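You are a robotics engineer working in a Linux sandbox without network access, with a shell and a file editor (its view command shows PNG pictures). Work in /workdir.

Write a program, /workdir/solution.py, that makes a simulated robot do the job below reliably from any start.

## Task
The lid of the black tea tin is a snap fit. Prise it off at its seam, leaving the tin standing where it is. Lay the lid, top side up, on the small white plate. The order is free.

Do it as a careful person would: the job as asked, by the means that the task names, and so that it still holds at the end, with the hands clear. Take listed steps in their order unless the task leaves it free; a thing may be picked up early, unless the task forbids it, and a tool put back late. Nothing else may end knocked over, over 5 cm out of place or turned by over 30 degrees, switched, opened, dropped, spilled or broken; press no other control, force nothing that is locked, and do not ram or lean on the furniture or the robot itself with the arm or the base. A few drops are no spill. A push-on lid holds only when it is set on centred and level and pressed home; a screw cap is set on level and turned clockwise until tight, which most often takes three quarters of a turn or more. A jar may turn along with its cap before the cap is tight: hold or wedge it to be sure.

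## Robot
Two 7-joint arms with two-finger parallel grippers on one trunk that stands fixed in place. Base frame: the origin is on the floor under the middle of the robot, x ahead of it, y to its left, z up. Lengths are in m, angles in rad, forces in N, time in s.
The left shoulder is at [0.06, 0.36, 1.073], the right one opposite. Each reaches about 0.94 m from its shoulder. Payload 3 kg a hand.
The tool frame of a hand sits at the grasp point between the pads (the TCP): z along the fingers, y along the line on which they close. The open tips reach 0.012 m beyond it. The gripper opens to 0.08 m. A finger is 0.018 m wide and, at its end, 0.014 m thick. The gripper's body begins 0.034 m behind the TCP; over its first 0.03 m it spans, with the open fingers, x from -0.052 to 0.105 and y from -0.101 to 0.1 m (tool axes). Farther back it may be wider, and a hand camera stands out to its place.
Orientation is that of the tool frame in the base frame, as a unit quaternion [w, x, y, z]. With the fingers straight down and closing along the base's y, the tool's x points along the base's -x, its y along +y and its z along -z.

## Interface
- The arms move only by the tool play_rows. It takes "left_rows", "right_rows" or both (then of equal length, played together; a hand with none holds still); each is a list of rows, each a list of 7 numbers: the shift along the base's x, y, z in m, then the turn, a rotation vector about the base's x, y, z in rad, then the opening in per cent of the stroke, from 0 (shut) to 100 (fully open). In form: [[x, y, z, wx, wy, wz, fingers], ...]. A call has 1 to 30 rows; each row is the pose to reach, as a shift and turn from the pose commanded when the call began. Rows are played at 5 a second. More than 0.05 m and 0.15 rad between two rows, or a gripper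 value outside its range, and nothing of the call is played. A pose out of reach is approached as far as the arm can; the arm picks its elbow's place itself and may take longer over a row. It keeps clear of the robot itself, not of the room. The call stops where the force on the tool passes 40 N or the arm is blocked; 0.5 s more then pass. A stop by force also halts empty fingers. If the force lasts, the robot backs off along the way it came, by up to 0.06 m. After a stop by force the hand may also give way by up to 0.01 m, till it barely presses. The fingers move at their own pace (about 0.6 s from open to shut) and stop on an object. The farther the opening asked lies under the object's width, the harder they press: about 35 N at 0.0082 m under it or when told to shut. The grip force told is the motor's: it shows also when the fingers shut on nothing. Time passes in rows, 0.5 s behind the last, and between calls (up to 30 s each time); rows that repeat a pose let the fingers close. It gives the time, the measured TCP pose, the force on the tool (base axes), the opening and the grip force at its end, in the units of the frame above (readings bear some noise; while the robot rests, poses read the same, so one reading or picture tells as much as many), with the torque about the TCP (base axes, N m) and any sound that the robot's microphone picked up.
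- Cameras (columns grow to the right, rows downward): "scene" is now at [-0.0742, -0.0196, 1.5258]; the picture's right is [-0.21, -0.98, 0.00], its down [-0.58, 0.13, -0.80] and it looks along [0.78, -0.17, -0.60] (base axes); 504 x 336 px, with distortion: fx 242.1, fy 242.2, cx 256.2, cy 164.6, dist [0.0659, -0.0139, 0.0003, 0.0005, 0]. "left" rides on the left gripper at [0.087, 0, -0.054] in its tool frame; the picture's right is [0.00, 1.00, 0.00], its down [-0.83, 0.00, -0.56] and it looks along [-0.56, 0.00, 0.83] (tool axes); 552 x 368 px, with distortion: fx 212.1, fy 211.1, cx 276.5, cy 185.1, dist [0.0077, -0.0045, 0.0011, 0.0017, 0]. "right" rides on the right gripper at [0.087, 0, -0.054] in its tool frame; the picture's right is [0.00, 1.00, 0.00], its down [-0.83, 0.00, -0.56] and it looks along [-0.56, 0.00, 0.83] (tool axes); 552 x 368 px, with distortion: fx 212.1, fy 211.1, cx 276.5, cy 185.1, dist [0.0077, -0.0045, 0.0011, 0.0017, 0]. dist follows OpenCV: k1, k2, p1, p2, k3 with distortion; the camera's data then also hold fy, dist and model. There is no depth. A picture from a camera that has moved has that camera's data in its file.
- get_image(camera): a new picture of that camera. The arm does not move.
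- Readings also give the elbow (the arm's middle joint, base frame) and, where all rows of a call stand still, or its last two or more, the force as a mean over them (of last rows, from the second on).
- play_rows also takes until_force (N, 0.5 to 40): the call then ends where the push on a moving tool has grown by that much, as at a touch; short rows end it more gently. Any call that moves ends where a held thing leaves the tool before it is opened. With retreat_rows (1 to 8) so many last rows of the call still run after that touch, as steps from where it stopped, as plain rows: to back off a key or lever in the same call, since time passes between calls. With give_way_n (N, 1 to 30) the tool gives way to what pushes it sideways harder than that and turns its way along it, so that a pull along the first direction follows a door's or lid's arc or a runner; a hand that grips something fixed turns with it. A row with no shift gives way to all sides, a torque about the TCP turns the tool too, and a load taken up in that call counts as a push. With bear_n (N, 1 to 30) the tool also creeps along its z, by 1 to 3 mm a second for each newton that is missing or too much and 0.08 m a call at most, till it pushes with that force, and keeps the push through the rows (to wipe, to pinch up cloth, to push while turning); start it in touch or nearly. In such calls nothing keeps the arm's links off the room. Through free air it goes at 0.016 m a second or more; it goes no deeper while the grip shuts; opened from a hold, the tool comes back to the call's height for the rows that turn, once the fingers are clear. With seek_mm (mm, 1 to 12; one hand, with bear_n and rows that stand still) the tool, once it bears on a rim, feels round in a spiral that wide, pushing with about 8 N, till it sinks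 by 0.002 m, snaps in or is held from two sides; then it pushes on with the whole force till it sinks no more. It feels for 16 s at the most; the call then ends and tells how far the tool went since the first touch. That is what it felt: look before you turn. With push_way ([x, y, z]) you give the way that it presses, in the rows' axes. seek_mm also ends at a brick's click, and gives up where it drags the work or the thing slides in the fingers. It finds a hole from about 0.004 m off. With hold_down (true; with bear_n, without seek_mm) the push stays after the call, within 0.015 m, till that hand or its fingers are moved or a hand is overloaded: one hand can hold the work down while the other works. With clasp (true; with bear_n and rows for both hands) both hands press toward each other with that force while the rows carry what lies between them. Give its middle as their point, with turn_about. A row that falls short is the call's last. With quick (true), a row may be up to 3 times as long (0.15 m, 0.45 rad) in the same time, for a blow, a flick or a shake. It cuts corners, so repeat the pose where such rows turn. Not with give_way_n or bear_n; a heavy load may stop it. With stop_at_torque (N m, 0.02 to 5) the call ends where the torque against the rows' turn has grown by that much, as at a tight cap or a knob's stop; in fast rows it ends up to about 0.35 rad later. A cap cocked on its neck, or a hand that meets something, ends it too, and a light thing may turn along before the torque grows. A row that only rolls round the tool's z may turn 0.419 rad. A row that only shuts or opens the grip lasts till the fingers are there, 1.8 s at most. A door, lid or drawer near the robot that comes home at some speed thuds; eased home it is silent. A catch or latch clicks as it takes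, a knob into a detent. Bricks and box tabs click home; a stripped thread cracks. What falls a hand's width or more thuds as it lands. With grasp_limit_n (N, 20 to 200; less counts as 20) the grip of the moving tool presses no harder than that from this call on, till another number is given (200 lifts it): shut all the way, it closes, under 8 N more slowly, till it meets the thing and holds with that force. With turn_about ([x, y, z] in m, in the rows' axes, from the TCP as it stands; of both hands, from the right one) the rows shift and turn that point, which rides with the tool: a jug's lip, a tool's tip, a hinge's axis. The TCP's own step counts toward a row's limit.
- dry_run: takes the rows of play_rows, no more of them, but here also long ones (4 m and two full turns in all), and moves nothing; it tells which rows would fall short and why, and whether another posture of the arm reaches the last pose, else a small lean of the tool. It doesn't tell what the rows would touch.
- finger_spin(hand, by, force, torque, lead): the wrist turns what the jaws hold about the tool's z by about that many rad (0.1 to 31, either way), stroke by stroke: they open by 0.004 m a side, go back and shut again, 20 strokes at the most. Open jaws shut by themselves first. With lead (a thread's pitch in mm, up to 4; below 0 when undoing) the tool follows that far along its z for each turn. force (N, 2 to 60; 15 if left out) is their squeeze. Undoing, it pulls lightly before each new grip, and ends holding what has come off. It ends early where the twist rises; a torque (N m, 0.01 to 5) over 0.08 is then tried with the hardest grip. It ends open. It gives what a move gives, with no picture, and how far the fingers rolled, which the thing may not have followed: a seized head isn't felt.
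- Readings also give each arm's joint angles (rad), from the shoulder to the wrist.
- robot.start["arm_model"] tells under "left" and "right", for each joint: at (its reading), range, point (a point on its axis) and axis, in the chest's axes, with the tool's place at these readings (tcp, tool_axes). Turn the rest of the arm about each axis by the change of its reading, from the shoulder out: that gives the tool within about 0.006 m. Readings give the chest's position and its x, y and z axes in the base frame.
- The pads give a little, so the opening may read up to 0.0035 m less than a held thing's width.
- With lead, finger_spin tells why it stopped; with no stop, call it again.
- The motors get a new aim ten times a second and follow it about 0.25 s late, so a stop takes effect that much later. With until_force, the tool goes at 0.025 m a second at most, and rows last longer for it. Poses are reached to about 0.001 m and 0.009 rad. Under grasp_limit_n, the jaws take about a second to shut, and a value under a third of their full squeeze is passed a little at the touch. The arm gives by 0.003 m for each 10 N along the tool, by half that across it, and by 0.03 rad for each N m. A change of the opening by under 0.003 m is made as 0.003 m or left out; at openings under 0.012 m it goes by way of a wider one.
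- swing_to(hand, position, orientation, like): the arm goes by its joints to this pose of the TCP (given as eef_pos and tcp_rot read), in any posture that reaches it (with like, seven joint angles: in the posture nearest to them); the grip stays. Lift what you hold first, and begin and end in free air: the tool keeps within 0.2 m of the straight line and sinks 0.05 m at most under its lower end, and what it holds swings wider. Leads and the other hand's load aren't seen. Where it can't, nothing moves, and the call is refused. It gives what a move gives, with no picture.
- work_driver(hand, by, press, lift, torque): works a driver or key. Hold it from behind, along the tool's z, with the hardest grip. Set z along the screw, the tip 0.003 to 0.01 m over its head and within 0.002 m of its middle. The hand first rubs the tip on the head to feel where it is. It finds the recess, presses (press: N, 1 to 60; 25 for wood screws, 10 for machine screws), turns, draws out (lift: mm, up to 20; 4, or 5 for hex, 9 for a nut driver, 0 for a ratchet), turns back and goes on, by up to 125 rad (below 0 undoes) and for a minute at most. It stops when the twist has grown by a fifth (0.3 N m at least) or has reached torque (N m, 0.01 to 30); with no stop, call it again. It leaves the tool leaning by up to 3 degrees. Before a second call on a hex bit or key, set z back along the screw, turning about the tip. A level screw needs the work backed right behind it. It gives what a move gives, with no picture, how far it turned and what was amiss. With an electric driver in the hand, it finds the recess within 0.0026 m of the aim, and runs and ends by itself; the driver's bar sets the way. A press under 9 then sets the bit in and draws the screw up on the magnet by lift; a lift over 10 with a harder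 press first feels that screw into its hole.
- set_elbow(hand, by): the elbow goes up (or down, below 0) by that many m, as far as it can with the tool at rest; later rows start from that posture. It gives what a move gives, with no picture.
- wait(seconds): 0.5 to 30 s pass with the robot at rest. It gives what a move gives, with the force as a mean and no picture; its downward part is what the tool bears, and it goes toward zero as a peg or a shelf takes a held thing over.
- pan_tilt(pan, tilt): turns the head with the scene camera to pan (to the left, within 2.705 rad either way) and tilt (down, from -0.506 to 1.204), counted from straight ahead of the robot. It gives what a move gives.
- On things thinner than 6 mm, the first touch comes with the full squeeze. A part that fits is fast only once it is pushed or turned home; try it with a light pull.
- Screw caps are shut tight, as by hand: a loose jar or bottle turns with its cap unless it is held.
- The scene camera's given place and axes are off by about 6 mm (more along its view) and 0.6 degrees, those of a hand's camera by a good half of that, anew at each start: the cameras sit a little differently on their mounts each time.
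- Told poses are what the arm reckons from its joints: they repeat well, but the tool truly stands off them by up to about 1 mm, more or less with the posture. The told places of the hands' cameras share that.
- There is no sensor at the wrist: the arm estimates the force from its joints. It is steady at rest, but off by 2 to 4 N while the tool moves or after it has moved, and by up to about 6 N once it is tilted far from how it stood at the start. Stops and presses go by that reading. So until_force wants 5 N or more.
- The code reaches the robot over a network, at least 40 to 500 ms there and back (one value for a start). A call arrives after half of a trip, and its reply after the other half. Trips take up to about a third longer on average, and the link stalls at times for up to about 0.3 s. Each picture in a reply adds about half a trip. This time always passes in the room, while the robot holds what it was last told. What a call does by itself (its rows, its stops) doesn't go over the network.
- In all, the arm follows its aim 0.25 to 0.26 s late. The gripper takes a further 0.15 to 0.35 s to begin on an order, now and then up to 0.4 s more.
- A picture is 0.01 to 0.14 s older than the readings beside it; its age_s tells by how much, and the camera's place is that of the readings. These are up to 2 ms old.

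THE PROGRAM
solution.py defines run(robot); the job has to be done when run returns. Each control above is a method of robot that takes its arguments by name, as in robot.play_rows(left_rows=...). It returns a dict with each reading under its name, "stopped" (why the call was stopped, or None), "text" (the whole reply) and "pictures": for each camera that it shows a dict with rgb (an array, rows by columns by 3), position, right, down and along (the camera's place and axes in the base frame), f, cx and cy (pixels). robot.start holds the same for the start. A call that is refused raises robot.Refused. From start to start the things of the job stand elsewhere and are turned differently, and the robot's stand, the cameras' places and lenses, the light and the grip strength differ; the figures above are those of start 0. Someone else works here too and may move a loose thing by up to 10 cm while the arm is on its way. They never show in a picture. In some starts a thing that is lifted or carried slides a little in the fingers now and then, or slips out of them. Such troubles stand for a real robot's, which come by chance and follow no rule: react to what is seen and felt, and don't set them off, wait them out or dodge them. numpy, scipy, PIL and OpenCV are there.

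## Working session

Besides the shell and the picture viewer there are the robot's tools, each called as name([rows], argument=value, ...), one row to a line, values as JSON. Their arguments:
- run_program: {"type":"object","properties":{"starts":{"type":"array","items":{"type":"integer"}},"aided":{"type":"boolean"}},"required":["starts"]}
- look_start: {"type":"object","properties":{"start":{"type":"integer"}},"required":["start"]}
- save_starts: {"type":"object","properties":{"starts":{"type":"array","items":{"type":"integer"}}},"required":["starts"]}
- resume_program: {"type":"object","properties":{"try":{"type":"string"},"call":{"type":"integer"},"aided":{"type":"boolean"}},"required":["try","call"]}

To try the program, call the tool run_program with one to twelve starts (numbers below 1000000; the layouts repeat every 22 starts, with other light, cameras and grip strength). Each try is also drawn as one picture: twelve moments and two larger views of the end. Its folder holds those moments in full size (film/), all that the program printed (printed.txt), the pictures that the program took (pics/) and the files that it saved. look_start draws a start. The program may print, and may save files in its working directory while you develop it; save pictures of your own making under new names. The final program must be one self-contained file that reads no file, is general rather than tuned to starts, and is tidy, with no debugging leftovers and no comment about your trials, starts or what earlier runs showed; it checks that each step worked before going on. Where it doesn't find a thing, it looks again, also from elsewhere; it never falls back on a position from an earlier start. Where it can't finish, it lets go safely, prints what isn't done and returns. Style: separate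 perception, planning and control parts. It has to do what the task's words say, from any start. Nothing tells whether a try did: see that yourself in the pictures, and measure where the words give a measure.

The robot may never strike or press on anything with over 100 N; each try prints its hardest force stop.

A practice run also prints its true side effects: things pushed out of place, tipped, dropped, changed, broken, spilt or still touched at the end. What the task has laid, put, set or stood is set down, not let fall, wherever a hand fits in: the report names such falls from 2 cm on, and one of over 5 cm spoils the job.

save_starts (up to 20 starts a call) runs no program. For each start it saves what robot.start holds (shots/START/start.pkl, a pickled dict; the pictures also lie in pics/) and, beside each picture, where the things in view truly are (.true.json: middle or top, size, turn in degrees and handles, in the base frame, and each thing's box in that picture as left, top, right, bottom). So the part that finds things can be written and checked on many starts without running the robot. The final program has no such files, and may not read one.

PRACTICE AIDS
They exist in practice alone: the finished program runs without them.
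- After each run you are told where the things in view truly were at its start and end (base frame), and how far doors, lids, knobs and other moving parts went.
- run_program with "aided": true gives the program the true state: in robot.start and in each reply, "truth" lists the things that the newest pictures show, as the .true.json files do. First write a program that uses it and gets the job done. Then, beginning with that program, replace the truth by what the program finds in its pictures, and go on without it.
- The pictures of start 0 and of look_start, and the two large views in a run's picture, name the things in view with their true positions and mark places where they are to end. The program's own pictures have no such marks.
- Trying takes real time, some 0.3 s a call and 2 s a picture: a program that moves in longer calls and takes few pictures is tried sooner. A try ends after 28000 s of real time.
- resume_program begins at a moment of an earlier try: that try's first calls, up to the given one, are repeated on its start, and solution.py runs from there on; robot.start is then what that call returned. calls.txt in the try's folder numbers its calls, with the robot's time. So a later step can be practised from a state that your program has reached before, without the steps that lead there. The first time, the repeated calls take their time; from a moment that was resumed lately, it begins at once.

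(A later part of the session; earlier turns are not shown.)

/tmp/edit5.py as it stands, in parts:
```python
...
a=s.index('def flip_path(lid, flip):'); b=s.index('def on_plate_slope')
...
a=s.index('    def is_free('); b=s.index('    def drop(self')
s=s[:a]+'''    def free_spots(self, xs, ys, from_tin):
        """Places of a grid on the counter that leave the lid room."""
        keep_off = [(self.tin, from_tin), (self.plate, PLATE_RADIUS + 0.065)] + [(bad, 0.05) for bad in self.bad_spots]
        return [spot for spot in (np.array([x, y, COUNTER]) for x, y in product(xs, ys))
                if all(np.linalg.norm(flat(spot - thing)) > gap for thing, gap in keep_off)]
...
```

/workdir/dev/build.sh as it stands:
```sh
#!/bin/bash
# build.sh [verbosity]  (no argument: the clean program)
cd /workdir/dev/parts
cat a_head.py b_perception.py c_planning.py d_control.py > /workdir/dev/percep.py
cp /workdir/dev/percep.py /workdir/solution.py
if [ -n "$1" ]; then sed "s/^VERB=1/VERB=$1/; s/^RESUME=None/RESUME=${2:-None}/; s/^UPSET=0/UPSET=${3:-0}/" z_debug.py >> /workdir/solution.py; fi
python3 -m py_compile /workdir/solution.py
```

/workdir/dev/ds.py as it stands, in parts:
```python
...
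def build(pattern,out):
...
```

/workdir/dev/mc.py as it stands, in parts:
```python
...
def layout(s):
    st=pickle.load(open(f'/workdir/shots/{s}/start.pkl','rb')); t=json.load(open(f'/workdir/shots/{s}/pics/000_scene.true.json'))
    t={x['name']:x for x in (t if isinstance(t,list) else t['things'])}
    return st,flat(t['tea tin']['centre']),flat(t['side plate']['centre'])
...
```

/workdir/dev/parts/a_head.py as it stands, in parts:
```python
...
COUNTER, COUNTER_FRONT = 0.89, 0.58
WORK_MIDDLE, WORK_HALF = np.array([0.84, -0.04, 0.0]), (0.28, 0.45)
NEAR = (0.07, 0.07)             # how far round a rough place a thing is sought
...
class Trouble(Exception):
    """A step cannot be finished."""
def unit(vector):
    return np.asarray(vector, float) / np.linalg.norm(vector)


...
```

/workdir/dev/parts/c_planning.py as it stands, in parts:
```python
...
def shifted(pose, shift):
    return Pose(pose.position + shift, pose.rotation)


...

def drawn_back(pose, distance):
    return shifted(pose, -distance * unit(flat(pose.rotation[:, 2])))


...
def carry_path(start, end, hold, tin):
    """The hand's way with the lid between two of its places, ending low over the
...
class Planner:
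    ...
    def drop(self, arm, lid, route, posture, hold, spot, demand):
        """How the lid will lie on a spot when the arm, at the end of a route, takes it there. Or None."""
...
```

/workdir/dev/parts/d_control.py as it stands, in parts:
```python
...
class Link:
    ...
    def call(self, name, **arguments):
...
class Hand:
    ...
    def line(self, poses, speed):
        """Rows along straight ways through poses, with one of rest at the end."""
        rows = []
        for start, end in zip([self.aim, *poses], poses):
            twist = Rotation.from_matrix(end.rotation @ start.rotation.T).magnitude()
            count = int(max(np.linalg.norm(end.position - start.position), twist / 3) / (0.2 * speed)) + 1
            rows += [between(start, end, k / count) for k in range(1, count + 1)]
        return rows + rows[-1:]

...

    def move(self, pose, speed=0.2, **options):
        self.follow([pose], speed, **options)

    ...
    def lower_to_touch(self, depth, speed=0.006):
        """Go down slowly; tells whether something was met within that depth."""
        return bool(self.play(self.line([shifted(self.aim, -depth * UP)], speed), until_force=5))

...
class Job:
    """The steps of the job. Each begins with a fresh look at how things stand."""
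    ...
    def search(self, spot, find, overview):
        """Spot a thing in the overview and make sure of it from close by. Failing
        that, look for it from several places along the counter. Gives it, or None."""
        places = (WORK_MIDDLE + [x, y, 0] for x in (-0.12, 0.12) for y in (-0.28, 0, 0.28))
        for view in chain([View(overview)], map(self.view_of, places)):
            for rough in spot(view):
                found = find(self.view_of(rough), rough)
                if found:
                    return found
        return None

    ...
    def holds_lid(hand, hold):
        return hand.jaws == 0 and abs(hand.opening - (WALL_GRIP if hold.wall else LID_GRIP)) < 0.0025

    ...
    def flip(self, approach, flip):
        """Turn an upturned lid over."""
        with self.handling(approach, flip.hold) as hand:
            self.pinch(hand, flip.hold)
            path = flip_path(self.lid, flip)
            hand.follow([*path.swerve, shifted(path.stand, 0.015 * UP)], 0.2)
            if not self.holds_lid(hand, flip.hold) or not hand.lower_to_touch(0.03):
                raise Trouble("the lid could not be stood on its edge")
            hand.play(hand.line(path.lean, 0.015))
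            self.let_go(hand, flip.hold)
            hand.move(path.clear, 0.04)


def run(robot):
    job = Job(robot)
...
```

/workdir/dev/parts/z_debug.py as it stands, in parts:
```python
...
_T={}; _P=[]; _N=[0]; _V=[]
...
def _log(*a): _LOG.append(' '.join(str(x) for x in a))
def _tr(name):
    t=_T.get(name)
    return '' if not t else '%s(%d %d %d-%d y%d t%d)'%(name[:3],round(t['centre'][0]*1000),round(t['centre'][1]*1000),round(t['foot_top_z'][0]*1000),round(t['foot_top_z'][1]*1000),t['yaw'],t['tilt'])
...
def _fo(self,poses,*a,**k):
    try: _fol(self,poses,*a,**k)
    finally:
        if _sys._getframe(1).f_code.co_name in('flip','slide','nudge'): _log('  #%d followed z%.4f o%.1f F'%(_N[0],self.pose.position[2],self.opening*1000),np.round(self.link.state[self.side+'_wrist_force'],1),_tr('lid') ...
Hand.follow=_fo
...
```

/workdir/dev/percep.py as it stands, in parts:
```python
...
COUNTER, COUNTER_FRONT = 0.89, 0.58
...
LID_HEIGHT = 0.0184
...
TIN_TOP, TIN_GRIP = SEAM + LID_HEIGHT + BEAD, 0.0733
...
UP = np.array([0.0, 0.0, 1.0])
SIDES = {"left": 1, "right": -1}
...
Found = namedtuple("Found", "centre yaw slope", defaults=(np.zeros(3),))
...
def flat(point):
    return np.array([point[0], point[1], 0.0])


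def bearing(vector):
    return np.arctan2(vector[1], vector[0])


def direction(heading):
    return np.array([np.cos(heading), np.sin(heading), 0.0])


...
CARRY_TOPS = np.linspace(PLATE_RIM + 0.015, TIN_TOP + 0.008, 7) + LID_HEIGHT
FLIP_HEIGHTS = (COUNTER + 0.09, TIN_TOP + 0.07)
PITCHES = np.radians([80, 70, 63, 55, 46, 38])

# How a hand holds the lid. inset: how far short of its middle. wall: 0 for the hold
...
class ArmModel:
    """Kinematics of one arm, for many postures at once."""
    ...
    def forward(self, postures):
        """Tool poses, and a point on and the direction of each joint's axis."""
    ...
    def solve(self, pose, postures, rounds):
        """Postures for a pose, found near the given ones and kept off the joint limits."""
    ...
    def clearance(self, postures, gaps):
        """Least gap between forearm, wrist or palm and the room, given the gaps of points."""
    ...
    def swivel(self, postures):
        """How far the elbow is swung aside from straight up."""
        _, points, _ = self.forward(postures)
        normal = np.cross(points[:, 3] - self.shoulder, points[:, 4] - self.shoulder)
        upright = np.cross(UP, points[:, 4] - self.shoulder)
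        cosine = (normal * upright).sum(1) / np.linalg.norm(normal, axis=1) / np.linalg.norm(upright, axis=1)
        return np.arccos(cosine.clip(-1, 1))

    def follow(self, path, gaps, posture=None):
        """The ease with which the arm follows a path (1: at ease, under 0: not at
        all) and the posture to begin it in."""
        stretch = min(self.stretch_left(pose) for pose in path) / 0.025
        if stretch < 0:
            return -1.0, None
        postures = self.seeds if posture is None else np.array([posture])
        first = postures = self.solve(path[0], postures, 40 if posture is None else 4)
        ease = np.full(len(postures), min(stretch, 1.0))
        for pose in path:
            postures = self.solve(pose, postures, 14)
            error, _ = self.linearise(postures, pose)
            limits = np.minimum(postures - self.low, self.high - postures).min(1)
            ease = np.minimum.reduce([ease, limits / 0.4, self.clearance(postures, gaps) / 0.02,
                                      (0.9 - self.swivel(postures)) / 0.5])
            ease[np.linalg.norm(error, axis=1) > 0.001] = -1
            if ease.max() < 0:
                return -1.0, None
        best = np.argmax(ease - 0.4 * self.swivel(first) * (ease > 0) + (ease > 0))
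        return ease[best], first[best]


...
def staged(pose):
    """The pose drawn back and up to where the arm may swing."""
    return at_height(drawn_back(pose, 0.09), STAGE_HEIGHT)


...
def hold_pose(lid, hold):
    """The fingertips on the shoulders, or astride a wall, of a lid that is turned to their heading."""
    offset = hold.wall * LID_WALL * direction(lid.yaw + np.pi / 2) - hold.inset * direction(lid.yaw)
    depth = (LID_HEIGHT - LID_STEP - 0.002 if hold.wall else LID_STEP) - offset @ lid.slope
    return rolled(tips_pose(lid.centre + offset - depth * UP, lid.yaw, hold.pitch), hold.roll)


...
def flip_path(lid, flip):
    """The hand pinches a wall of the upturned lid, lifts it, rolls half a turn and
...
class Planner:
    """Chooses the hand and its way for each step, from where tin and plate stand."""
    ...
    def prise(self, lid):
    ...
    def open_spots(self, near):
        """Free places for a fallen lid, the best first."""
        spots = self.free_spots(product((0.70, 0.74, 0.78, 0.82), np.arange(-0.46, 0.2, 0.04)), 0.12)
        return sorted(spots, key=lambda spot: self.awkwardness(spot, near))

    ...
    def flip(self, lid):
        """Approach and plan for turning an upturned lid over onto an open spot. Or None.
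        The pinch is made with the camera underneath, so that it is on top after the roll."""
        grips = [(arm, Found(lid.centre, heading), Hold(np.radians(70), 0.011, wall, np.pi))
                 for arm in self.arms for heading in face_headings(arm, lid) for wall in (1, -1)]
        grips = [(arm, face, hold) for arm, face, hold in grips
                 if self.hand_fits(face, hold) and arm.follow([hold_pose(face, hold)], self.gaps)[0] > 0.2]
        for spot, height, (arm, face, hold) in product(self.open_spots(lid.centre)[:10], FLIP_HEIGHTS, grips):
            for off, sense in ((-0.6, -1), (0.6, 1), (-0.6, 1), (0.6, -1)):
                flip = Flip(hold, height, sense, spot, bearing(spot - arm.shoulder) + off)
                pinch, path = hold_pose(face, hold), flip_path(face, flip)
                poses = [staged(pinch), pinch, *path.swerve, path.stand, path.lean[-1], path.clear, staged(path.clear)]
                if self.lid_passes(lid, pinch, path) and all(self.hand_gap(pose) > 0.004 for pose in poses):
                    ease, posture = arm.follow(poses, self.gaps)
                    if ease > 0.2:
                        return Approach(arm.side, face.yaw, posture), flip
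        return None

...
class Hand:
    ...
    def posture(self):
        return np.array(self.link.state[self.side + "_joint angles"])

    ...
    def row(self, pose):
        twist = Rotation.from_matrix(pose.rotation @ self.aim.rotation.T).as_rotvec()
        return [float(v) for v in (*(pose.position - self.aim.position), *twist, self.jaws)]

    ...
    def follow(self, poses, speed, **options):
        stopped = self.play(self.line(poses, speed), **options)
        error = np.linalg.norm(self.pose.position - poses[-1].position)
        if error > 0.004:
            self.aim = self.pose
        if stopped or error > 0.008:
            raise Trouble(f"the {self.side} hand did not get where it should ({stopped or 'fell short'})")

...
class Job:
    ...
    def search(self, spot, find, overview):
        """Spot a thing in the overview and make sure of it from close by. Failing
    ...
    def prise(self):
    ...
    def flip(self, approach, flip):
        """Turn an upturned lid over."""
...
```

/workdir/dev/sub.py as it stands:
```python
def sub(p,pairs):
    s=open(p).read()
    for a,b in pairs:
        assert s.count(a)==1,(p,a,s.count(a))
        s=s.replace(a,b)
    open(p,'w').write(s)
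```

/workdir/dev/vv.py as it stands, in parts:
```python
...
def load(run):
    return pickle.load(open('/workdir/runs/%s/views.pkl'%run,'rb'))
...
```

```bash
cd /workdir && grep "find " runs/071_start42/log.txt | sed -n '10,34p' | cut -c1-100; ls runs/071_start42/pics | head -50 | tr '\n' ' '
```

```text
  #45 v10 find lid camz 1.10: err 1.8 0.2 yaw -0.7
  #65 v11 find side plate camz 1.28: err -2.0 -1.3
  #70 v12 find lid camz 1.28: none
  #74 v13 find lid camz 1.28: none
  #80 v14 find lid camz 1.28: none
  #85 v15 find lid camz 1.28: none
  #87 v16 find lid camz 1.28: none
  #92 v17 find lid camz 1.28: none
  #98 v18 find lid camz 1.28: err -1.1 -61.7 yaw 38.9
  #114 v19 find side plate camz 1.28: err -4.2 -1.3
  #119 v20 find lid camz 1.28: none
  #123 v21 find lid camz 1.28: none
  #129 v22 find lid camz 1.28: none
  #133 v23 find lid camz 1.28: none
  #136 v24 find lid camz 1.27: none
  #141 v25 find lid camz 1.28: none
  #147 v26 find lid camz 1.28: err -0.6 -61.3 yaw 39.8
  #160 v27 find side plate camz 1.28: err -2.7 -0.9
  #165 v28 find lid camz 1.28: none
  #169 v29 find lid camz 1.28: none
  #175 v30 find lid camz 1.28: none
  #180 v31 find lid camz 1.28: none
  #182 v32 find lid camz 1.28: none
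  #187 v33 find lid camz 1.28: none
  #193 v34 find lid camz 1.28: err 0.1 -61.3 yaw 39.8
000_left.json 000_left.png 000_right.json 000_right.png 000_scene.json 000_scene.png 004_scene.json 004_scene.png 006_left.json 006_left.png 010_right.json 010_right.png 013_right.json 013_right.png 015_right.json 015_right.png 017_right.json 017_right.png 039_right.json 039_right.png 043_scene.json 043_scene.png 045_left.json 045_left.png 049_right.json 049_right.png 052_right.json 052_right.png 054_right.json 054_right.png 057_right.json 057_right.png 080_scene.json 080_scene.png 082_left.json 082_left.png 086_right.json 086_right.png 088_right.json 088_right.png 091_right.json 091_right.png 093_right.json 093_right.png 097_left.json 097_left.png 100_right.json 100_right.png 103_right.json 103_right.png 
```

```bash
cd /workdir && OMP_NUM_THREADS=1 python3 dev/vv.py 071_start42:12,14,15,18; tail -5 dev/vv.py; grep -n "#196\|#195" runs/071_start24/log.txt | cut -c1-420; ls runs/071_start24/pics | sed -n '100,130p' | tr '\n' ' '
```

```text
        run,idx=spec.split(':'); V=load(run)
        for i in idx.split(','):
            im=draw(V[int(i)]); im=cv2.resize(im,(828,552),interpolation=cv2.INTER_AREA); cv2.putText(im,'%s v%s %s'%(run,i,V[int(i)][0]),(5,18),0,.6,(0,255,255),2); ims.append(im)
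    if len(ims)%2 and len(ims)>1: ims.append(ims[0]*0)
    cv2.imwrite('/workdir/pics/vv.png',np.vstack([np.hstack(ims[i:i+2]) for i in range(0,len(ims),2)]))
107:  #196 t476 play_rows ['the right forearm leant on something, up to 26 N', 'stops so far: 1', 'stopped in row 22 (right hand): the arm was blocked (forearm on something outside); the commanded pose is now '] lid(869 -457 929-1012 y138 t83)
108:  #196 !! Trouble ('the right hand did not get where it should (stopped in row 22 (right hand): the arm was blocked (forearm on something outside); the commanded pose i
109:  #196 followed z0.9795 o2.6 F [-0.9 -0.5  2. ] lid(869 -457 929-1012 y138 t83) sid(719 56 890-910 y-20 t0)
256_left.png 259_right.json 259_right.png 262_left.json 262_left.png 264_left.json 264_left.png 266_left.json 266_left.png 270_right.json 270_right.png 282_scene.json 282_scene.png 284_left.json 284_left.png 287_right.json 287_right.png 289_right.json 289_right.png 292_left.json 292_left.png 295_right.json 295_right.png 299_left.json 299_left.png 302_right.json 302_right.png 305_left.json 305_left.png 307_left.json 307_left.png 
```

View /workdir/pics/vv.png

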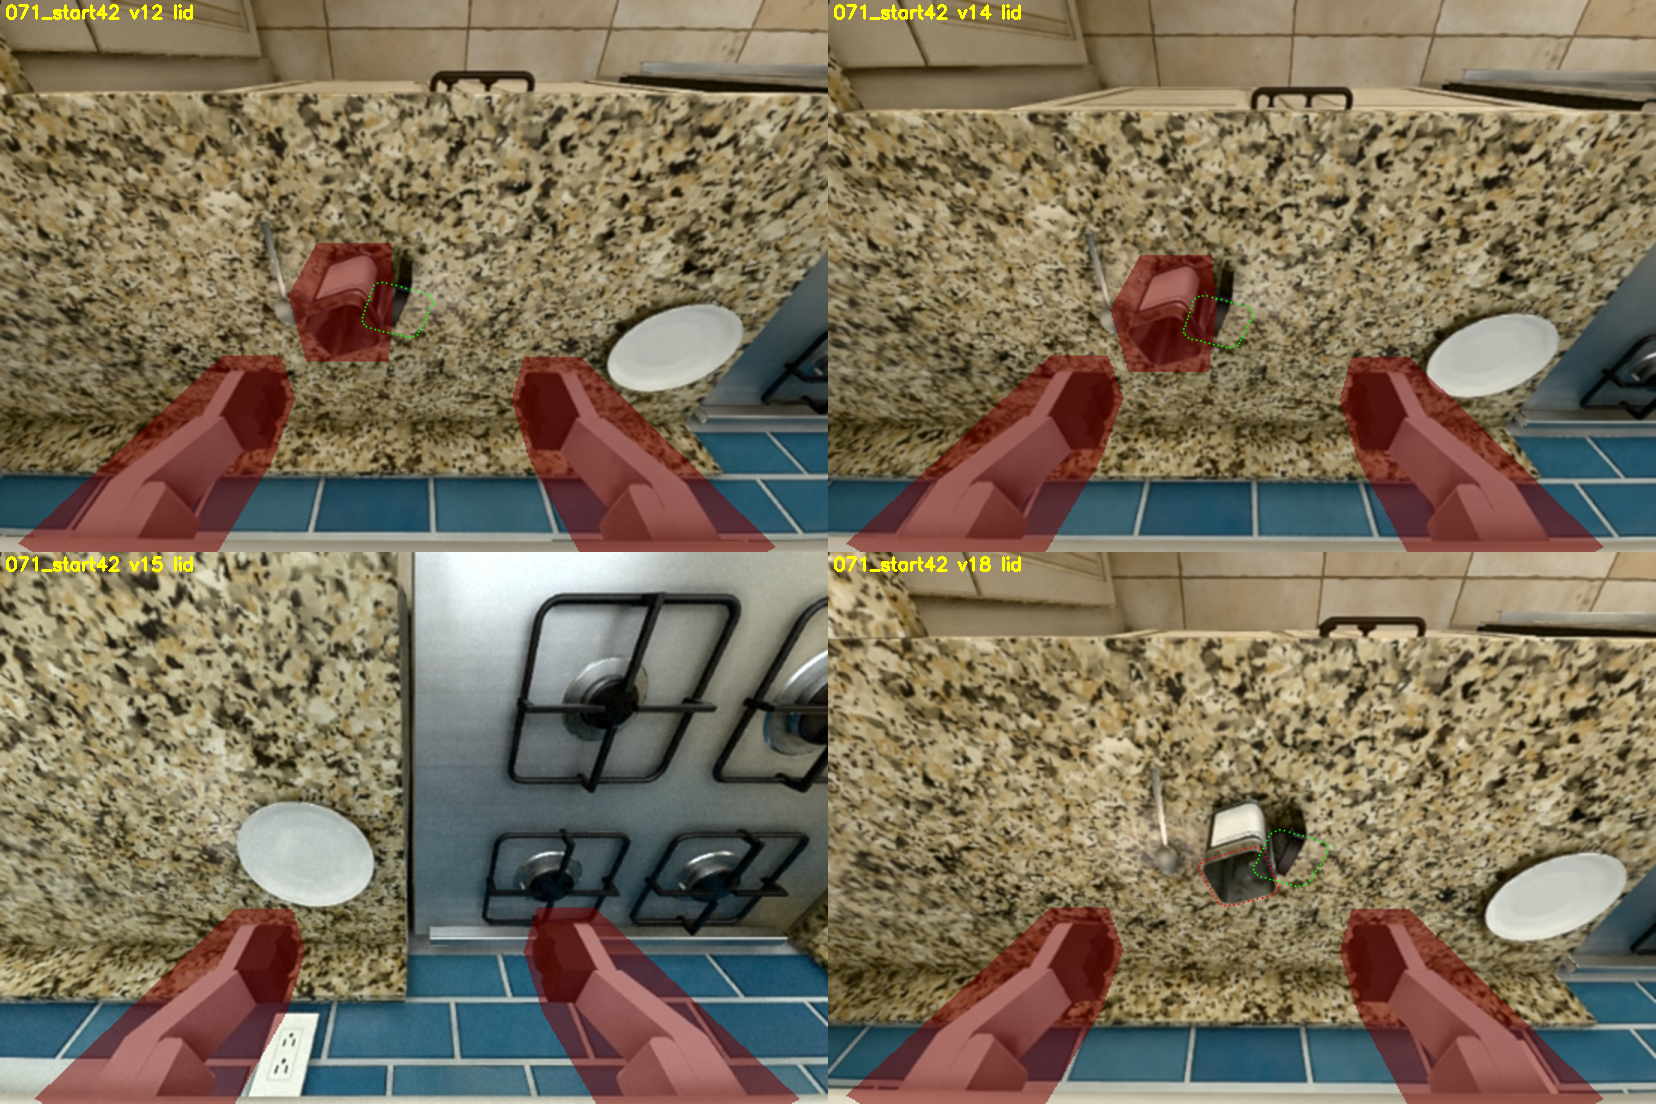

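```bash
cd /workdir && python3 - <<'E'
import glob,re
for f in sorted(glob.glob('runs/*/log.txt')):
    L=open(f).read().split('\n'); tin=None
    for l in L:
        m=re.search(r'stage prise.*lid\((\d+) (-?\d+)',l)
        if m and not tin: tin=(int(m[1]),int(m[2]))
    pl=next((re.search(r'sid\((\d+) (-?\d+)',l) for l in L if 'PLATE' in l),None)
    st=''
    for i,l in enumerate(L):
        m=re.search(r'stage (\w+) (\w+).*pitch (-?\d+) side_up (\w+).*lid\(\d+ -?\d+ (\d+)',l)
        if m: st='%s %s p%s %s z%s'%m.groups()
        if 'left the tool' in l and '!!' not in l:
            nxt=next((x for x in L[i+1:] if ' stage ' in x or x.startswith('end')),'')
            m=re.search(r'lid\((\d+) (-?\d+) (\S+) y\S+ t(\d+)',nxt); row=re.search(r'row (\d+)',l)
            if m and tin and pl:
                x,y=int(m[1]),int(m[2]); d=((x-tin[0])**2+(y-tin[1])**2)**.5; dp=((x-int(pl[1]))**2+(y-int(pl[2]))**2)**.5
                print(f[5:-8],st,'row',row and row[1],'-> dtin %d dplate %d'%(d,dp),m[3],'t'+m[4],(x,y))
E
```

```text
053_start1002 carry left p46 top z989 row 21 -> dtin 219 dplate 116 888-937 t17 (848, 60)
053_start1010 carry left p55 top z890 row 20 -> dtin 454 dplate 82 894-944 t16 (877, 159)
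058_start39 carry right p70 top z989 row 13 -> dtin 139 dplate 127 889-933 t15 (750, -151)
058_start39 carry right p80 top z890 row 4 -> dtin 256 dplate 4 896-914 t0 (828, -56)
058_start39 _drops right p70 top z896 row 10 -> dtin 188 dplate 80 895-940 t16 (790, -123)
058_start46 carry right p80 top z989 row 12 -> dtin 199 dplate 77 894-938 t164 (793, 33)
059_start1002 prise left p-0 top z988 row 5 -> dtin 0 dplate 335 989-1007 t0 (677, -78)
059_start1002 _drops left p46 top z896 row 8 -> dtin 269 dplate 79 895-939 t16 (916, 46)
059_start1010 carry left p55 top z890 row 17 -> dtin 418 dplate 130 888-933 t14 (841, 127)
059_start1010 carry left p55 top z890 row 8 -> dtin 446 dplate 97 888-945 t21 (862, 153)
059_start39 carry right p70 top z989 row 4 -> dtin 261 dplate 0 896-914 t0 (832, -54)
059_start39 carry right p70 top z890 row 3 -> dtin 312 dplate 178 890-908 t0 (720, 85)
059_start39 carry right p70 top z890 row 5 -> dtin 312 dplate 178 890-908 t0 (720, 85)
059_start44 _drops left p80 top z896 row 5 -> dtin 322 dplate 7 896-914 t0 (722, 17)
059_start47 carry left p46 top z989 row 13 -> dtin 190 dplate 173 891-910 t179 (892, 89)
060_start1010 carry left p55 top z890 row 7 -> dtin 320 dplate 267 890-908 t0 (748, 25)
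060_start1010 carry left p70 top z896 row 5 -> dtin 460 dplate 88 896-914 t0 (863, 167)
060_start1010 carry right p38 top z890 row 5 -> dtin 330 dplate 243 890-908 t0 (769, 39)
060_start1010 carry left p70 top z890 row 16 -> dtin 475 dplate 75 896-914 t0 (870, 181)
060_start39 carry right p70 top z989 row 9 -> dtin 112 dplate 149 890-908 t0 (709, -139)
060_start39 _drops right p63 top z896 row 8 -> dtin 219 dplate 59 895-934 t13 (819, -112)
060_start39 carry right p80 top z890 row 16 -> dtin 233 dplate 112 890-908 t0 (731, -4)
060_start39 carry right p55 top z890 row 3 -> dtin 305 dplate 80 896-914 t0 (904, -89)
060_start46 carry left p38 top z890 row 3 -> dtin 213 dplate 19 896-914 t0 (701, 64)
060_start46 carry left p38 top z890 row 8 -> dtin 169 dplate 71 895-938 t16 (773, 9)
060_start46 carry left p80 top z896 row 8 -> dtin 205 dplate 1 896-914 t0 (718, 56)
070_start22 carry right p80 top z986 row 24 -> dtin 202 dplate 117 890-933 t18 (707, -103)
070_start38 carry right p38 top z986 row 1 -> dtin 25 dplate 459 985-1026 t14 (981, -258)
071_start22 carry right p80 top z989 row 25 -> dtin 216 dplate 103 888-941 t22 (704, -88)
071_start24 carry right p80 top z989 row 7 -> dtin 140 dplate 70 895-935 t166 (693, -10)
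071_start24 carry right p80 inside z896 row 8 -> dtin 196 dplate 394 890-908 t180 (776, -334)
071_start24 flip right p70 inside z890 row 16 -> dtin 195 dplate 375 890-908 t180 (834, -301)
071_start39 carry right p70 top z989 row 17 -> dtin 165 dplate 95 888-947 t25 (759, -116)
071_start42 carry right p80 top z989 row 9 -> dtin 60 dplate 465 890-972 t90 (799, -230)
071_start46 carry right p80 top z989 row 26 -> dtin 171 dplate 34 896-922 t5 (717, 22)
```

```bash
cd /workdir && cat > solution.py <<'E'
import pickle
def run(robot):
    s=robot.start
    print({k:s[k] for k in s if k.startswith('right')})
    r=robot.get_image(camera='scene')
    pickle.dump({k:s[k] for k in s if k!='pictures'},open('st.pkl','wb'))
E
```

```text
(no output)
```

resume_program(try="071_start24", call=196, aided=true)

```text
start 24: the program ran to its end; ended at 477 s after 1 calls; force stops 0; side effects: tea tin/cap is still touched; picture: runs/072_start24/film.png
truly, at the start (base frame, m): tea tin middle [0.711, -0.149, 0.946], turned -57.0 degrees; lid middle [0.711, -0.149, 0.997], turned -57.0 degrees; side plate middle [0.719, 0.056, 0.9], turned -20.0 degrees; gas range oven dial middle [0.555, 0.398, 0.803], turned to 0.0 degrees (shut 0.0, open 260.0); table spoon middle [0.736, -0.402, 0.895], turned -90.0 degrees
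truly, at the end (base frame, m): tea tin middle [0.71, -0.149, 0.946], turned -57.0 degrees; lid middle [0.869, -0.457, 0.971], turned 138.0 degrees; side plate middle [0.719, 0.056, 0.9], turned -20.0 degrees; table spoon middle [0.736, -0.402, 0.895], turned -90.0 degrees; pot cabinet drawer middle [0.762, -0.168, 0.762], slid to 0.0 (shut 0.0, open 0.39)
truly, parts that move: gas range oven dial turns from 0 (shut) to 260 (open) degrees: 0 at the start, 0 to 0 on the way, 0 at the end; pot cabinet drawer slides from 0 (shut) to 390 (open) mm: 0 at the start, 0 to 0 on the way, 0 at the end
{'right_eef_pos': [0.8836, -0.4175, 0.9794], 'right_tcp_rot': [0.206, 0.735, -0.262, 0.591], 'right_wrist_force': [-0.9, -0.5, 2.0], 'right_torque': [0.42, 0.3, 0.08], 'right_opening': 0.0026, 'right_grasp_force': 32.0, 'right_joint angles': [0.845, 1.452, -1.351, 1.574, -0.061, -0.024, -1.628], 'right_elbow': [0.3303, -0.1769, 1.092], "right joints allow a turn about the tool's z of": [4.538, -2.793]}
```

```bash
cd /workdir; dev/build.sh; ls runs/072_start24 runs/072_start24/pics; cat > dev/t29.py <<'E'
import sys,pickle; sys.path.insert(0,'/workdir/dev')
import numpy as np, percep as P
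np.set_printoptions(precision=3,suppress=True,linewidth=200)
s=pickle.load(open('/workdir/runs/072_start24/st.pkl','rb'))
st=s if 'arm_model' in s else pickle.load(open('/workdir/shots/2/start.pkl','rb'))
arms=[P.ArmModel(st,k) for k in P.SIDES]; pl=P.Planner(arms); pl.tin=np.array([.710,-.149,0]); pl.plate=np.array([.719,.056,P.PLATE_RIM])
lid=P.Found(np.array([.834,-.301,.9084]),np.radians(-144))
ap,fl=pl.flip(lid); print(ap,fl)
arm=arms[1]; face=lid._replace(yaw=ap.heading); path=P.flip_path(face,fl); pinch=P.hold_pose(face,fl.hold)
q=ap.posture[None]
for p in [P.staged(pinch),pinch,*path.swerve,path.stand,path.lean[-1],path.clear]:
    q=arm.solve(p,q,14); t,pts,_=arm.forward(q); print(p.position,q[0],'elb',pts[0,3],'sw %.2f cl %.3f'%(arm.swivel(q)[0],arm.clearance(q,pl.gaps)[0]))
q=np.array([s['right_joint angles']]); t,pts,_=arm.forward(q); print('real',q,pts[0,3],pts[0,4],arm.swivel(q),arm.clearance(q,pl.gaps),arm.clearance(q,pl.gaps_at_tin)); print(arm.low,arm.high)
E
OMP_NUM_THREADS=1 python3 dev/t29.py
```

```text
runs/072_start24:
calls.txt
film
film.png
pics
printed.txt
solution.py
st.pkl

runs/072_start24/pics:
240_scene.json
240_scene.png
Approach(side='right', heading=np.float64(0.6283185307179586), posture=array([-0.309,  0.373,  0.274,  1.337,  0.132,  1.177, -0.729])) Flip(hold=Hold(pitch=np.float64(1.2217304763960306), inset=0.011, wall=-1, roll=3.141592653589793), height=0.98, sense=-1, spot=array([ 0.82, -0.42,  0.89]), heading=np.float64(-0.6787530027277697))
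[ 0.779 -0.39   1.2  ] [-0.309  0.373  0.274  1.337  0.132  1.177 -0.729] elb [ 0.246 -0.396  1.339] sw 0.11 cl 0.258
[ 0.851 -0.337  0.909] [-0.182  0.831  0.249  1.355  0.048  0.694 -0.7  ] elb [ 0.346 -0.392  1.227] sw 0.18 cl 0.008
[ 0.851 -0.337  0.98 ] [-0.187  0.74   0.255  1.325  0.052  0.813 -0.68 ] elb [ 0.331 -0.39   1.253] sw 0.17 cl 0.079
[ 0.851 -0.337  0.98 ] [-0.266  0.757  0.366  1.325 -0.052  0.813 -1.256] elb [ 0.331 -0.403  1.25 ] sw 0.25 cl 0.084
[ 0.851 -0.337  0.98 ] [-0.344  0.782  0.478  1.323 -0.16   0.819 -1.831] elb [ 0.331 -0.417  1.246] sw 0.33 cl 0.086
[ 0.851 -0.337  0.98 ] [-0.418  0.814  0.589  1.319 -0.272  0.83  -2.404] elb [ 0.331 -0.43   1.24 ] sw 0.42 cl 0.086
[ 0.851 -0.337  0.98 ] [-0.486  0.853  0.697  1.313 -0.386  0.849 -2.978] elb [ 0.332 -0.444  1.233] sw 0.51 cl 0.095
[ 0.851 -0.337  0.98 ] [-0.623  0.978  0.95   1.293 -0.667  0.923 -3.484] elb [ 0.333 -0.474  1.21 ] sw 0.75 cl 0.084
[ 0.857 -0.351  0.98 ] [-0.67   0.904  0.887  1.463 -0.82   0.625 -3.184] elb [ 0.319 -0.484  1.228] sw 0.66 cl 0.085
[ 0.862 -0.365  0.98 ] [-0.58   0.808  0.675  1.539 -1.012  0.362 -2.773] elb [ 0.316 -0.466  1.245] sw 0.47 cl 0.088
[ 0.867 -0.378  0.98 ] [-0.336  0.729  0.306  1.516 -1.342  0.189 -2.141] elb [ 0.322 -0.425  1.256] sw 0.20 cl 0.078
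[ 0.872 -0.392  0.98 ] [-0.121  0.713  0.047  1.457 -1.776  0.242 -1.428] elb [ 0.327 -0.389  1.258] sw 0.03 cl 0.071
[ 0.877 -0.406  0.98 ] [-0.033  0.717 -0.006  1.466 -1.963  0.473 -1.047] elb [ 0.329 -0.369  1.257] sw 0.00 cl 0.065
[ 0.882 -0.42   0.98 ] [ 0.024  0.757 -0.018  1.454 -1.972  0.735 -0.852] elb [ 0.337 -0.355  1.246] sw 0.01 cl 0.026
[ 0.882 -0.42   0.936] [ 0.032  0.834 -0.024  1.43  -2.016  0.757 -0.783] elb [ 0.349 -0.353  1.225] sw 0.02 cl 0.018
[ 0.863 -0.404  0.923] [-0.008  0.783  0.027  1.493 -1.845  0.662 -0.934] elb [ 0.341 -0.36   1.239] sw 0.02 cl 0.017
[ 0.785 -0.341  0.911] [-0.141  0.606  0.226  1.75  -1.157  0.573 -1.508] elb [ 0.306 -0.376  1.287] sw 0.13 cl 0.031
real [[ 0.845  1.452 -1.351  1.574 -0.061 -0.024 -1.628]] [ 0.33  -0.177  1.093] [ 0.67  -0.358  1.019] [1.337] [0.003] [0.003]
[-2.862 -1.728 -2.862  0.105 -2.862 -0.576 -3.648] [2.862 1.728 2.862 3.037 2.862 3.124 2.077]
```

View /workdir/runs/072_start24/film.png

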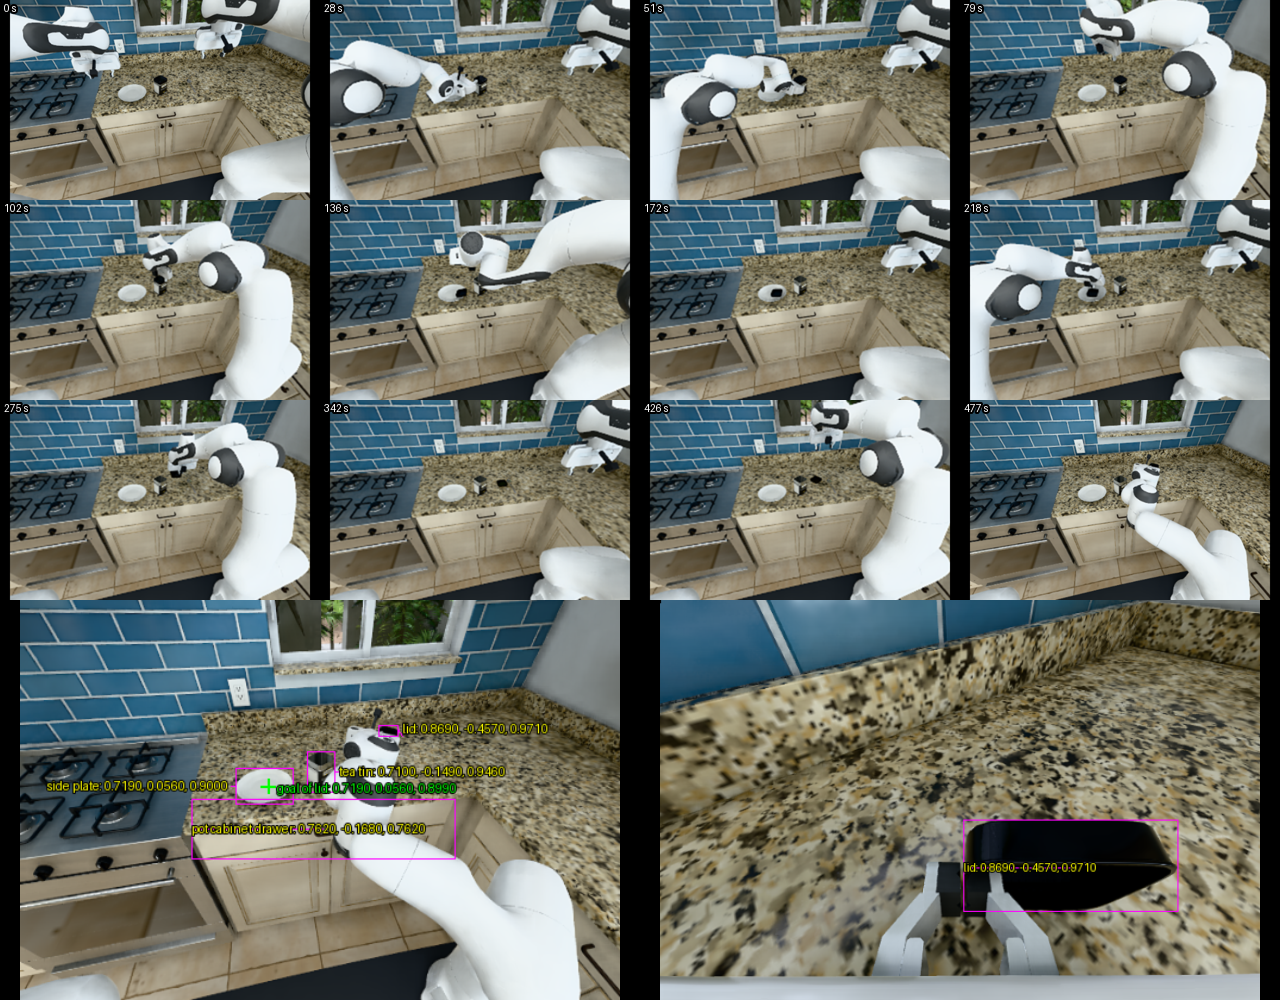

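```bash
cd /workdir && cat dev/parts/z_drops.py dev/drops.sh; head -20 dev/t26.py; nproc
```

```text
CASES=__CASES__
def _drops(robot):
    job=Job(robot); tr=job.do(); _log('CASE first',tr)
    seed=int(abs(job.plan.plate[0])*50+abs(job.plan.tin[1])*50)
    rng=np.random.default_rng(int(job.plan.plate[0]*1e6))
    for k,r in enumerate(CASES):
        az,dyaw=np.round(rng.uniform(-.6,.6,2),2)
        if tr: break
        p0=np.array(_T['side plate']['centre']); t0=np.array(_T['tea tin']['centre'])
        job.lid_laid=False; leg=job.plan.carry(job.lid)
        if not leg: _log('CASE no leg'); break
        ap,hold,drop=leg
        try:
            with job.handling(ap,hold) as hand:
                job.pick(hand,hold)
                spot=flat(job.plan.plate)+r*direction(bearing(job.plan.tin-job.plan.plate)+az)
                path=carry_path(job.lid,Found(spot,job.lid.yaw+dyaw),hold,job.plan.tin)[:-1]
                if hand.arm.follow(path,job.plan.gaps,hand.posture)[0]<0: path=carry_path(job.lid,Found(spot,job.lid.yaw),hold,job.plan.tin)[:-1]
                hand.follow(path,0.1); hand.set_jaws(100)
        except Trouble: pass
        job.survey(); L=_T['lid']; rt=np.linalg.norm((np.array(L['centre'])-p0)[:2])
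        _log('CASE',k,r,az,'fell: r true %.3f seen %.3f'%(rt,np.linalg.norm(flat(job.lid.centre-job.plan.plate))),_tr('lid'))
        c0=job.link.state['clock']; tr=job.do()
        _log('CASE',k,'->',tr,'%ds'%(job.link.state['clock']-c0),'plate moved %.0f tin %.0f'%(1000*np.linalg.norm(_T['side plate']['centre']-p0),1000*np.linalg.norm(_T['tea tin']['centre']-t0)),_tr('lid'))
    job.only(None)
_run=_drops
#!/bin/bash
/workdir/dev/build.sh 2; sed "s/__CASES__/$1/" /workdir/dev/parts/z_drops.py >> /workdir/solution.py; python3 -m py_compile /workdir/solution.py
import sys; sys.path.insert(0,'/workdir/dev')
from mc import *
def f(s):
    st,tin,plate=layout(s); t=json.load(open(f'/workdir/shots/{s}/pics/000_scene.true.json')); t={x['name']:x for x in (t if isinstance(t,list) else t['things'])}
    pl=Planner([ArmModel(st,x) for x in SIDES]); pl.tin,pl.plate=tin,plate
    lid=Found(tin+TIN_TOP*UP,np.radians(t['lid']['yaw'])); ap=pl.prise(lid)
    t0=time.time(); n=pl.carry(lid); c=pl.carry(Found(lid.centre+.008*UP,ap.heading)); fe=pl.stroke([lid.centre])
    d=lambda l:None if not l else '%s h%.0f p%.0f %s'%(l[0].side,np.degrees(l[0].heading),np.degrees(l[1].pitch),'plate' if l[2].centre[2]>PLATE_RIM else 'relay')
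    return s,'prise %s %.0f'%(ap.side,np.degrees(ap.heading)),d(n),d(c),bool(fe),'%.0fs'%(time.time()-t0)
with Pool(2) as p:
    for r in p.map(f,range(22),1): print(*r,sep=' | ')
2
```

```bash
cd /workdir && cat dev/mc.py; python3 - <<'E'
import sys; sys.path.insert(0,'dev')
from sub import sub
sub('dev/parts/c_planning.py',[
('''    def follow(self, path, gaps, posture=None):
        """The ease with which the arm follows a path (1: at ease, under 0: not at
        all) and the posture to begin it in."""''','''    def follow(self, path, gaps, posture=None, least_bend=-np.inf):
        """The ease with which the arm follows a path (1: at ease, under 0: not at all) and the
        posture to begin it in. Wide turns want a bent wrist, or else the elbow swings out."""'''),
('''(0.9 - self.swivel(postures)) / 0.5])''','''(0.9 - self.swivel(postures)) / 0.5, (postures[:, 5] - least_bend) / 0.3])'''),
('''ease, posture = arm.follow(poses, self.gaps)
                    if ease > 0.2:''','''ease, posture = arm.follow(poses, self.gaps, least_bend=FLIP_BEND)
                    if ease > 0.2:'''),
('''FLIP_HEIGHTS = (COUNTER + 0.09, TIN_TOP + 0.07)
''','''FLIP_HEIGHTS = (COUNTER + 0.09, TIN_TOP + 0.07)
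FLIP_BEND = 0.35                # least bend of the wrist while it turns the lid over
''')])
E
dev/build.sh; cat > dev/t30.py <<'E'
import sys; sys.path.insert(0,'/workdir/dev')
import percep as P
from mc import *
def f(k):
    rng=np.random.default_rng(k); s=k%22; st,tin,plate=layout(s)
    pl=Planner([ArmModel(st,x) for x in SIDES]); pl.tin,pl.plate=tin,plate
    for _ in range(200):
        c=tin+rng.uniform(.1,.22)*direction(bearing(plate-tin)+rng.normal(0,.8))
        if np.linalg.norm(flat(c-plate))>.16 and c[0]>.64: break
    else: c=pl.open_spots(tin)[0]
    lid=Found(flat(c)+(COUNTER+LID_HEIGHT)*UP,rng.uniform(0,1.57)); out=[]
    for b in(-9,.35,.5):
        P.FLIP_BEND=b; t0=time.time(); r=pl.flip(lid)
        if not r: out.append('-- %.0fs'%(time.time()-t0)); continue
        ap,fl=r; arm=next(a for a in pl.arms if a.side==ap.side); face=lid._replace(yaw=ap.heading); path=flip_path(face,fl); q=ap.posture[None]; m=9; sw=0
        for p in [hold_pose(face,fl.hold),*path.swerve,path.stand,path.lean[-1],path.clear]: q=arm.solve(p,q,14); m=min(m,q[0,5]); sw=max(sw,arm.swivel(q)[0])
        out.append('%.2f sw%.2f %.0fs'%(m,sw,time.time()-t0))
    return k,np.round(c[:2],2),*out
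if __name__=='__main__':
  with Pool(2) as p:
    for r in p.map(f,range(22),1): print(*r,sep=' | ')
E
OMP_NUM_THREADS=1 timeout 570 python3 dev/t30.py
```

```text
import sys,pickle,json,time,numpy as np
sys.path.insert(0,'/workdir/dev')
from percep import *
from multiprocessing import Pool
def layout(s):
    st=pickle.load(open(f'/workdir/shots/{s}/start.pkl','rb')); t=json.load(open(f'/workdir/shots/{s}/pics/000_scene.true.json'))
    t={x['name']:x for x in (t if isinstance(t,list) else t['things'])}
    return st,flat(t['tea tin']['centre']),flat(t['side plate']['centre'])
def one(a):
    s,k=a; st,tin,plate=layout(s); rng=np.random.default_rng(s*100+k)
    pl=Planner([ArmModel(st,x) for x in SIDES]); pl.tin,pl.plate=tin,plate
    while True:
        u=rng.uniform(.15,1); p=tin+u*(plate-tin)+np.r_[rng.normal(0,.02+.05*(1-u),2),0]
        if np.linalg.norm(p-tin)>.088 and p[0]>.62: break
    up='inside' if rng.random()<.35 else 'top'; lid=Found(p+(COUNTER+LID_HEIGHT)*UP,rng.uniform(0,1.57)); steps=[]; t0=time.time(); ok=False; p0=p; up0=up
    r=np.linalg.norm(p-plate)
    if r<.02: lid=Found(p+(PLATE_WELL+LID_HEIGHT)*UP,lid.yaw)
    elif r<.14:
        n=pl.nudge(lid,np.zeros(3))
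        if not n: return s,k,False,np.round(p0[:2],2),up0,['no nudge r%.3f'%r],time.time()-t0
        path=n[1]; way=unit(flat(path[-1].position-path[2].position)); tip=flat(path[-1].position+path[-1].rotation@[-FINGER_HALF,0,TIP]); e=tip+.057*way
        steps.append('nudge%d'%np.degrees(np.arcsin(-path[0].rotation[2,2]))+n[0].side[0])
        if np.linalg.norm(e-plate)<.07: lid=Found(plate-.01*way+(PLATE_WELL+LID_HEIGHT)*UP,lid.yaw)
        else: lid=Found(plate+.146*unit(e-plate)+(COUNTER+LID_HEIGHT)*UP,lid.yaw)
    if not pl.stroke([lid.centre-(LID_HEIGHT-LID_STEP)*UP]): return s,k,False,np.round(p0[:2],2),up0,steps+['no feel',np.round(lid.centre[:2],2)],time.time()-t0
    for _ in range(8):
        onp=np.linalg.norm(flat(lid.centre-plate))<.05
        if up=='top' and (pl.carry(lid) or onp): ok=True; break
        if up=='inside' and not onp and (f:=pl.flip(lid)):
            lid=Found(f[1].spot+LID_HEIGHT*UP,f[1].heading); up='top'; steps.append('flip'); continue
        if not onp:
            pl.bad_spots.append(lid.centre); sl=pl.slide(lid,COUNTER+(LID_STEP if up=='inside' else LID_HEIGHT))
            if sl:
                P=sl[1][-1]; lid=Found(flat(P.position+P.rotation@[-FINGER_HALF,0,TIP])+(COUNTER+LID_HEIGHT)*UP,lid.yaw); steps.append('slide'); continue
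        if up=='inside' and (l:=pl.fetch(lid)):
            lid=l[2]; steps.append('fetch' if onp else 'FETCH'); continue
        steps.append(('stuck',up,np.round(lid.centre[:2],2).tolist())); break
    return s,k,ok,np.round(p0[:2],2),up0,steps,time.time()-t0
if __name__=='__main__':
    n=int(sys.argv[1]); L=eval(sys.argv[2]) if len(sys.argv)>2 else range(22)
    with Pool(2) as p: R=p.map(one,[(s,k) for s in L for k in range(n)],1)
    print('ok',sum(r[2] for r in R),'of',len(R),'time mean %.1f max %.1f'%(np.mean([r[6] for r in R]),max(r[6] for r in R)))
    for r in R:
        if not r[2] or len(r[5])>3 or any(x in('FETCH','nudge46l','nudge46r','nudge38l','nudge38r','nudge45l','nudge45r','nudge37l','nudge37r') for x in map(str,r[5])): print(*r[:6],'%.0fs'%r[6])
0 | [ 0.67 -0.19] | -- 0s | -- 0s | -- 0s
1 | [0.68 0.11] | 0.34 sw0.25 0s | 0.47 sw0.48 0s | 0.61 sw0.70 0s
2 | [ 0.89 -0.23] | -- 0s | -- 0s | -- 0s
3 | [ 0.78 -0.12] | 0.63 sw0.23 1s | 0.63 sw0.23 1s | 0.63 sw0.23 1s
4 | [0.76 0.05] | 0.39 sw0.32 1s | 0.45 sw0.40 1s | 0.61 sw0.63 1s
5 | [ 0.91 -0.05] | -- 0s | -- 0s | -- 0s
6 | [ 0.65 -0.1 ] | -0.02 sw0.37 0s | 0.51 sw0.35 2s | 0.61 sw0.22 4s
7 | [ 0.67 -0.14] | 0.43 sw0.18 1s | 0.49 sw0.26 1s | 0.64 sw0.47 1s
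8 | [ 0.96 -0.16] | -- 0s | -- 0s | -- 0s
9 | [0.77 0.23] | 0.49 sw0.77 0s | 0.49 sw0.77 0s | -- 2s
10 | [0.95 0.14] | -- 0s | -- 0s | -- 0s
11 | [0.77 0.04] | 0.29 sw0.28 1s | 0.50 sw0.68 1s | 0.57 sw0.79 1s
12 | [0.69 0.05] | 0.30 sw0.39 1s | 0.75 sw0.65 2s | 0.75 sw0.65 2s
13 | [ 0.98 -0.33] | -- 0s | -- 0s | -- 0s
14 | [0.88 0.1 ] | -- 0s | -- 0s | -- 0s
15 | [ 0.75 -0.08] | 0.18 sw0.67 0s | 0.59 sw0.28 1s | 0.68 sw0.45 1s
16 | [ 0.85 -0.15] | 0.27 sw0.38 0s | 0.51 sw0.67 0s | 0.57 sw0.76 0s
17 | [ 0.78 -0.27] | -- 2s | -- 2s | -- 2s
18 | [ 0.93 -0.06] | -- 0s | -- 0s | -- 0s
19 | [ 0.76 -0.15] | -- 0s | -- 0s | -- 0s
20 | [ 0.72 -0.19] | 0.52 sw0.28 1s | 0.52 sw0.28 1s | 0.63 sw0.45 1s
21 | [0.78 0.02] | 0.19 sw0.57 0s | 0.46 sw0.69 0s | 0.66 sw0.39 1s
```

```bash
cd /workdir && python3 - <<'E'
import sys; sys.path.insert(0,'dev')
from sub import sub
sub('dev/parts/c_planning.py',[('FLIP_BEND = 0.35 ','FLIP_BEND = 0.45 '),
('''def drawn_back(pose''','''def separation(start, end):
    """How far apart two poses are, a turn of 3 rad counting as 1 m."""
    twist = Rotation.from_matrix(end.rotation @ start.rotation.T).magnitude()
    return max(np.linalg.norm(end.position - start.position), twist / 3)


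def drawn_back(pose''')])
sub('dev/parts/a_head.py',[('np.array([0.84, -0.04, 0.0]), (0.28, 0.45)','np.array([0.84, -0.09, 0.0]), (0.28, 0.5)')])
sub('dev/parts/d_control.py',[
('''            twist = Rotation.from_matrix(end.rotation @ start.rotation.T).magnitude()
            count = int(max(np.linalg.norm(end.position - start.position), twist / 3) / (0.2 * speed)) + 1
''','''            count = int(separation(start, end) / (0.2 * speed)) + 1
'''),
('''    def move(self, pose, speed=0.2''','''    def retrace(self, poses, speed):
        """Go back along a path from where the hand stopped on it."""
        reached = np.argmin([separation(pose, self.pose) for pose in poses])
        self.follow(poses[reached::-1], speed)

    def move(self, pose, speed=0.2'''),
('''for y in (-0.28, 0, 0.28))''','''for y in (-0.3, 0, 0.3))'''),
('''            hand.follow([*path.swerve, shifted(path.stand, 0.015 * UP)], 0.2)
            if not self.holds_lid(hand, flip.hold) or not hand.lower_to_touch(0.03):
                raise Trouble("the lid could not be stood on its edge")
''','''            try:
                hand.follow([*path.swerve, shifted(path.stand, 0.015 * UP)], 0.2)
                if not self.holds_lid(hand, flip.hold) or not hand.lower_to_touch(0.03):
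                    raise Trouble("the lid could not be stood on its edge")
            except Trouble:
                if self.holds_lid(hand, flip.hold):
                    hand.retrace(path.swerve, 0.2)
                raise
''')])
sub('dev/parts/z_debug.py',[("self.opening*1000),np.round(self.link.state[self.side+'_wrist_force'],1),_tr('lid'),_tr('side plate'))","self.opening*1000),np.round(self.link.state[self.side+'_wrist_force'],1),_tr('lid'),_tr('side plate'),'sw%.2f q6 %.2f'%(self.arm.swivel(self.posture[None])[0],self.posture[5]))")])
E
cat > dev/parts/z_edge.py <<'E'

RECOVER=__REC__
_lay=Job.lay; _D=[0]
def _elay(self,hand,drop,hold):
    if _D[0]: return _lay(self,hand,drop,hold)
    _D[0]=1; rng=np.random.default_rng(int(self.plan.tin[0]*1e7)); j=int(rng.integers(0,2))
    path=carry_path(self.lid,drop,hold,self.plan.tin); hand.move(path[0],.1)
    way=unit(flat(drop.centre-self.lid.centre)); s=rng.uniform(0,.015)
    rows=[hand.row(shifted(path[0],(s+.02*k)*way)) for k in range(1,6)]
    for r in rows[j:]: r[6]=100.
    hand.jaws=100.; self.link.call('play_rows',**{hand.side+'_rows':rows}); hand.aim=hand.pose
    self.link.call('wait',seconds=1); L=_T['lid']
    _log('CASE j',j,'s%.3f'%s,'dtin %.0f'%(1000*np.linalg.norm(flat(np.array(L['centre'])-self.plan.tin))),_tr('lid'),_tr('tea tin'))
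    if not RECOVER: raise SystemExit
    raise Trouble('released')
Job.lay=_elay
_r2=_run
def _run(robot):
    try: _r2(robot)
    except SystemExit: pass
E
cat > dev/edge.sh <<'E'
#!/bin/bash
/workdir/dev/build.sh 2; sed "s/__REC__/$1/" /workdir/dev/parts/z_edge.py >> /workdir/solution.py; python3 -m py_compile /workdir/solution.py
E
chmod +x dev/edge.sh; dev/edge.sh 0
```

```text
(no output)
```

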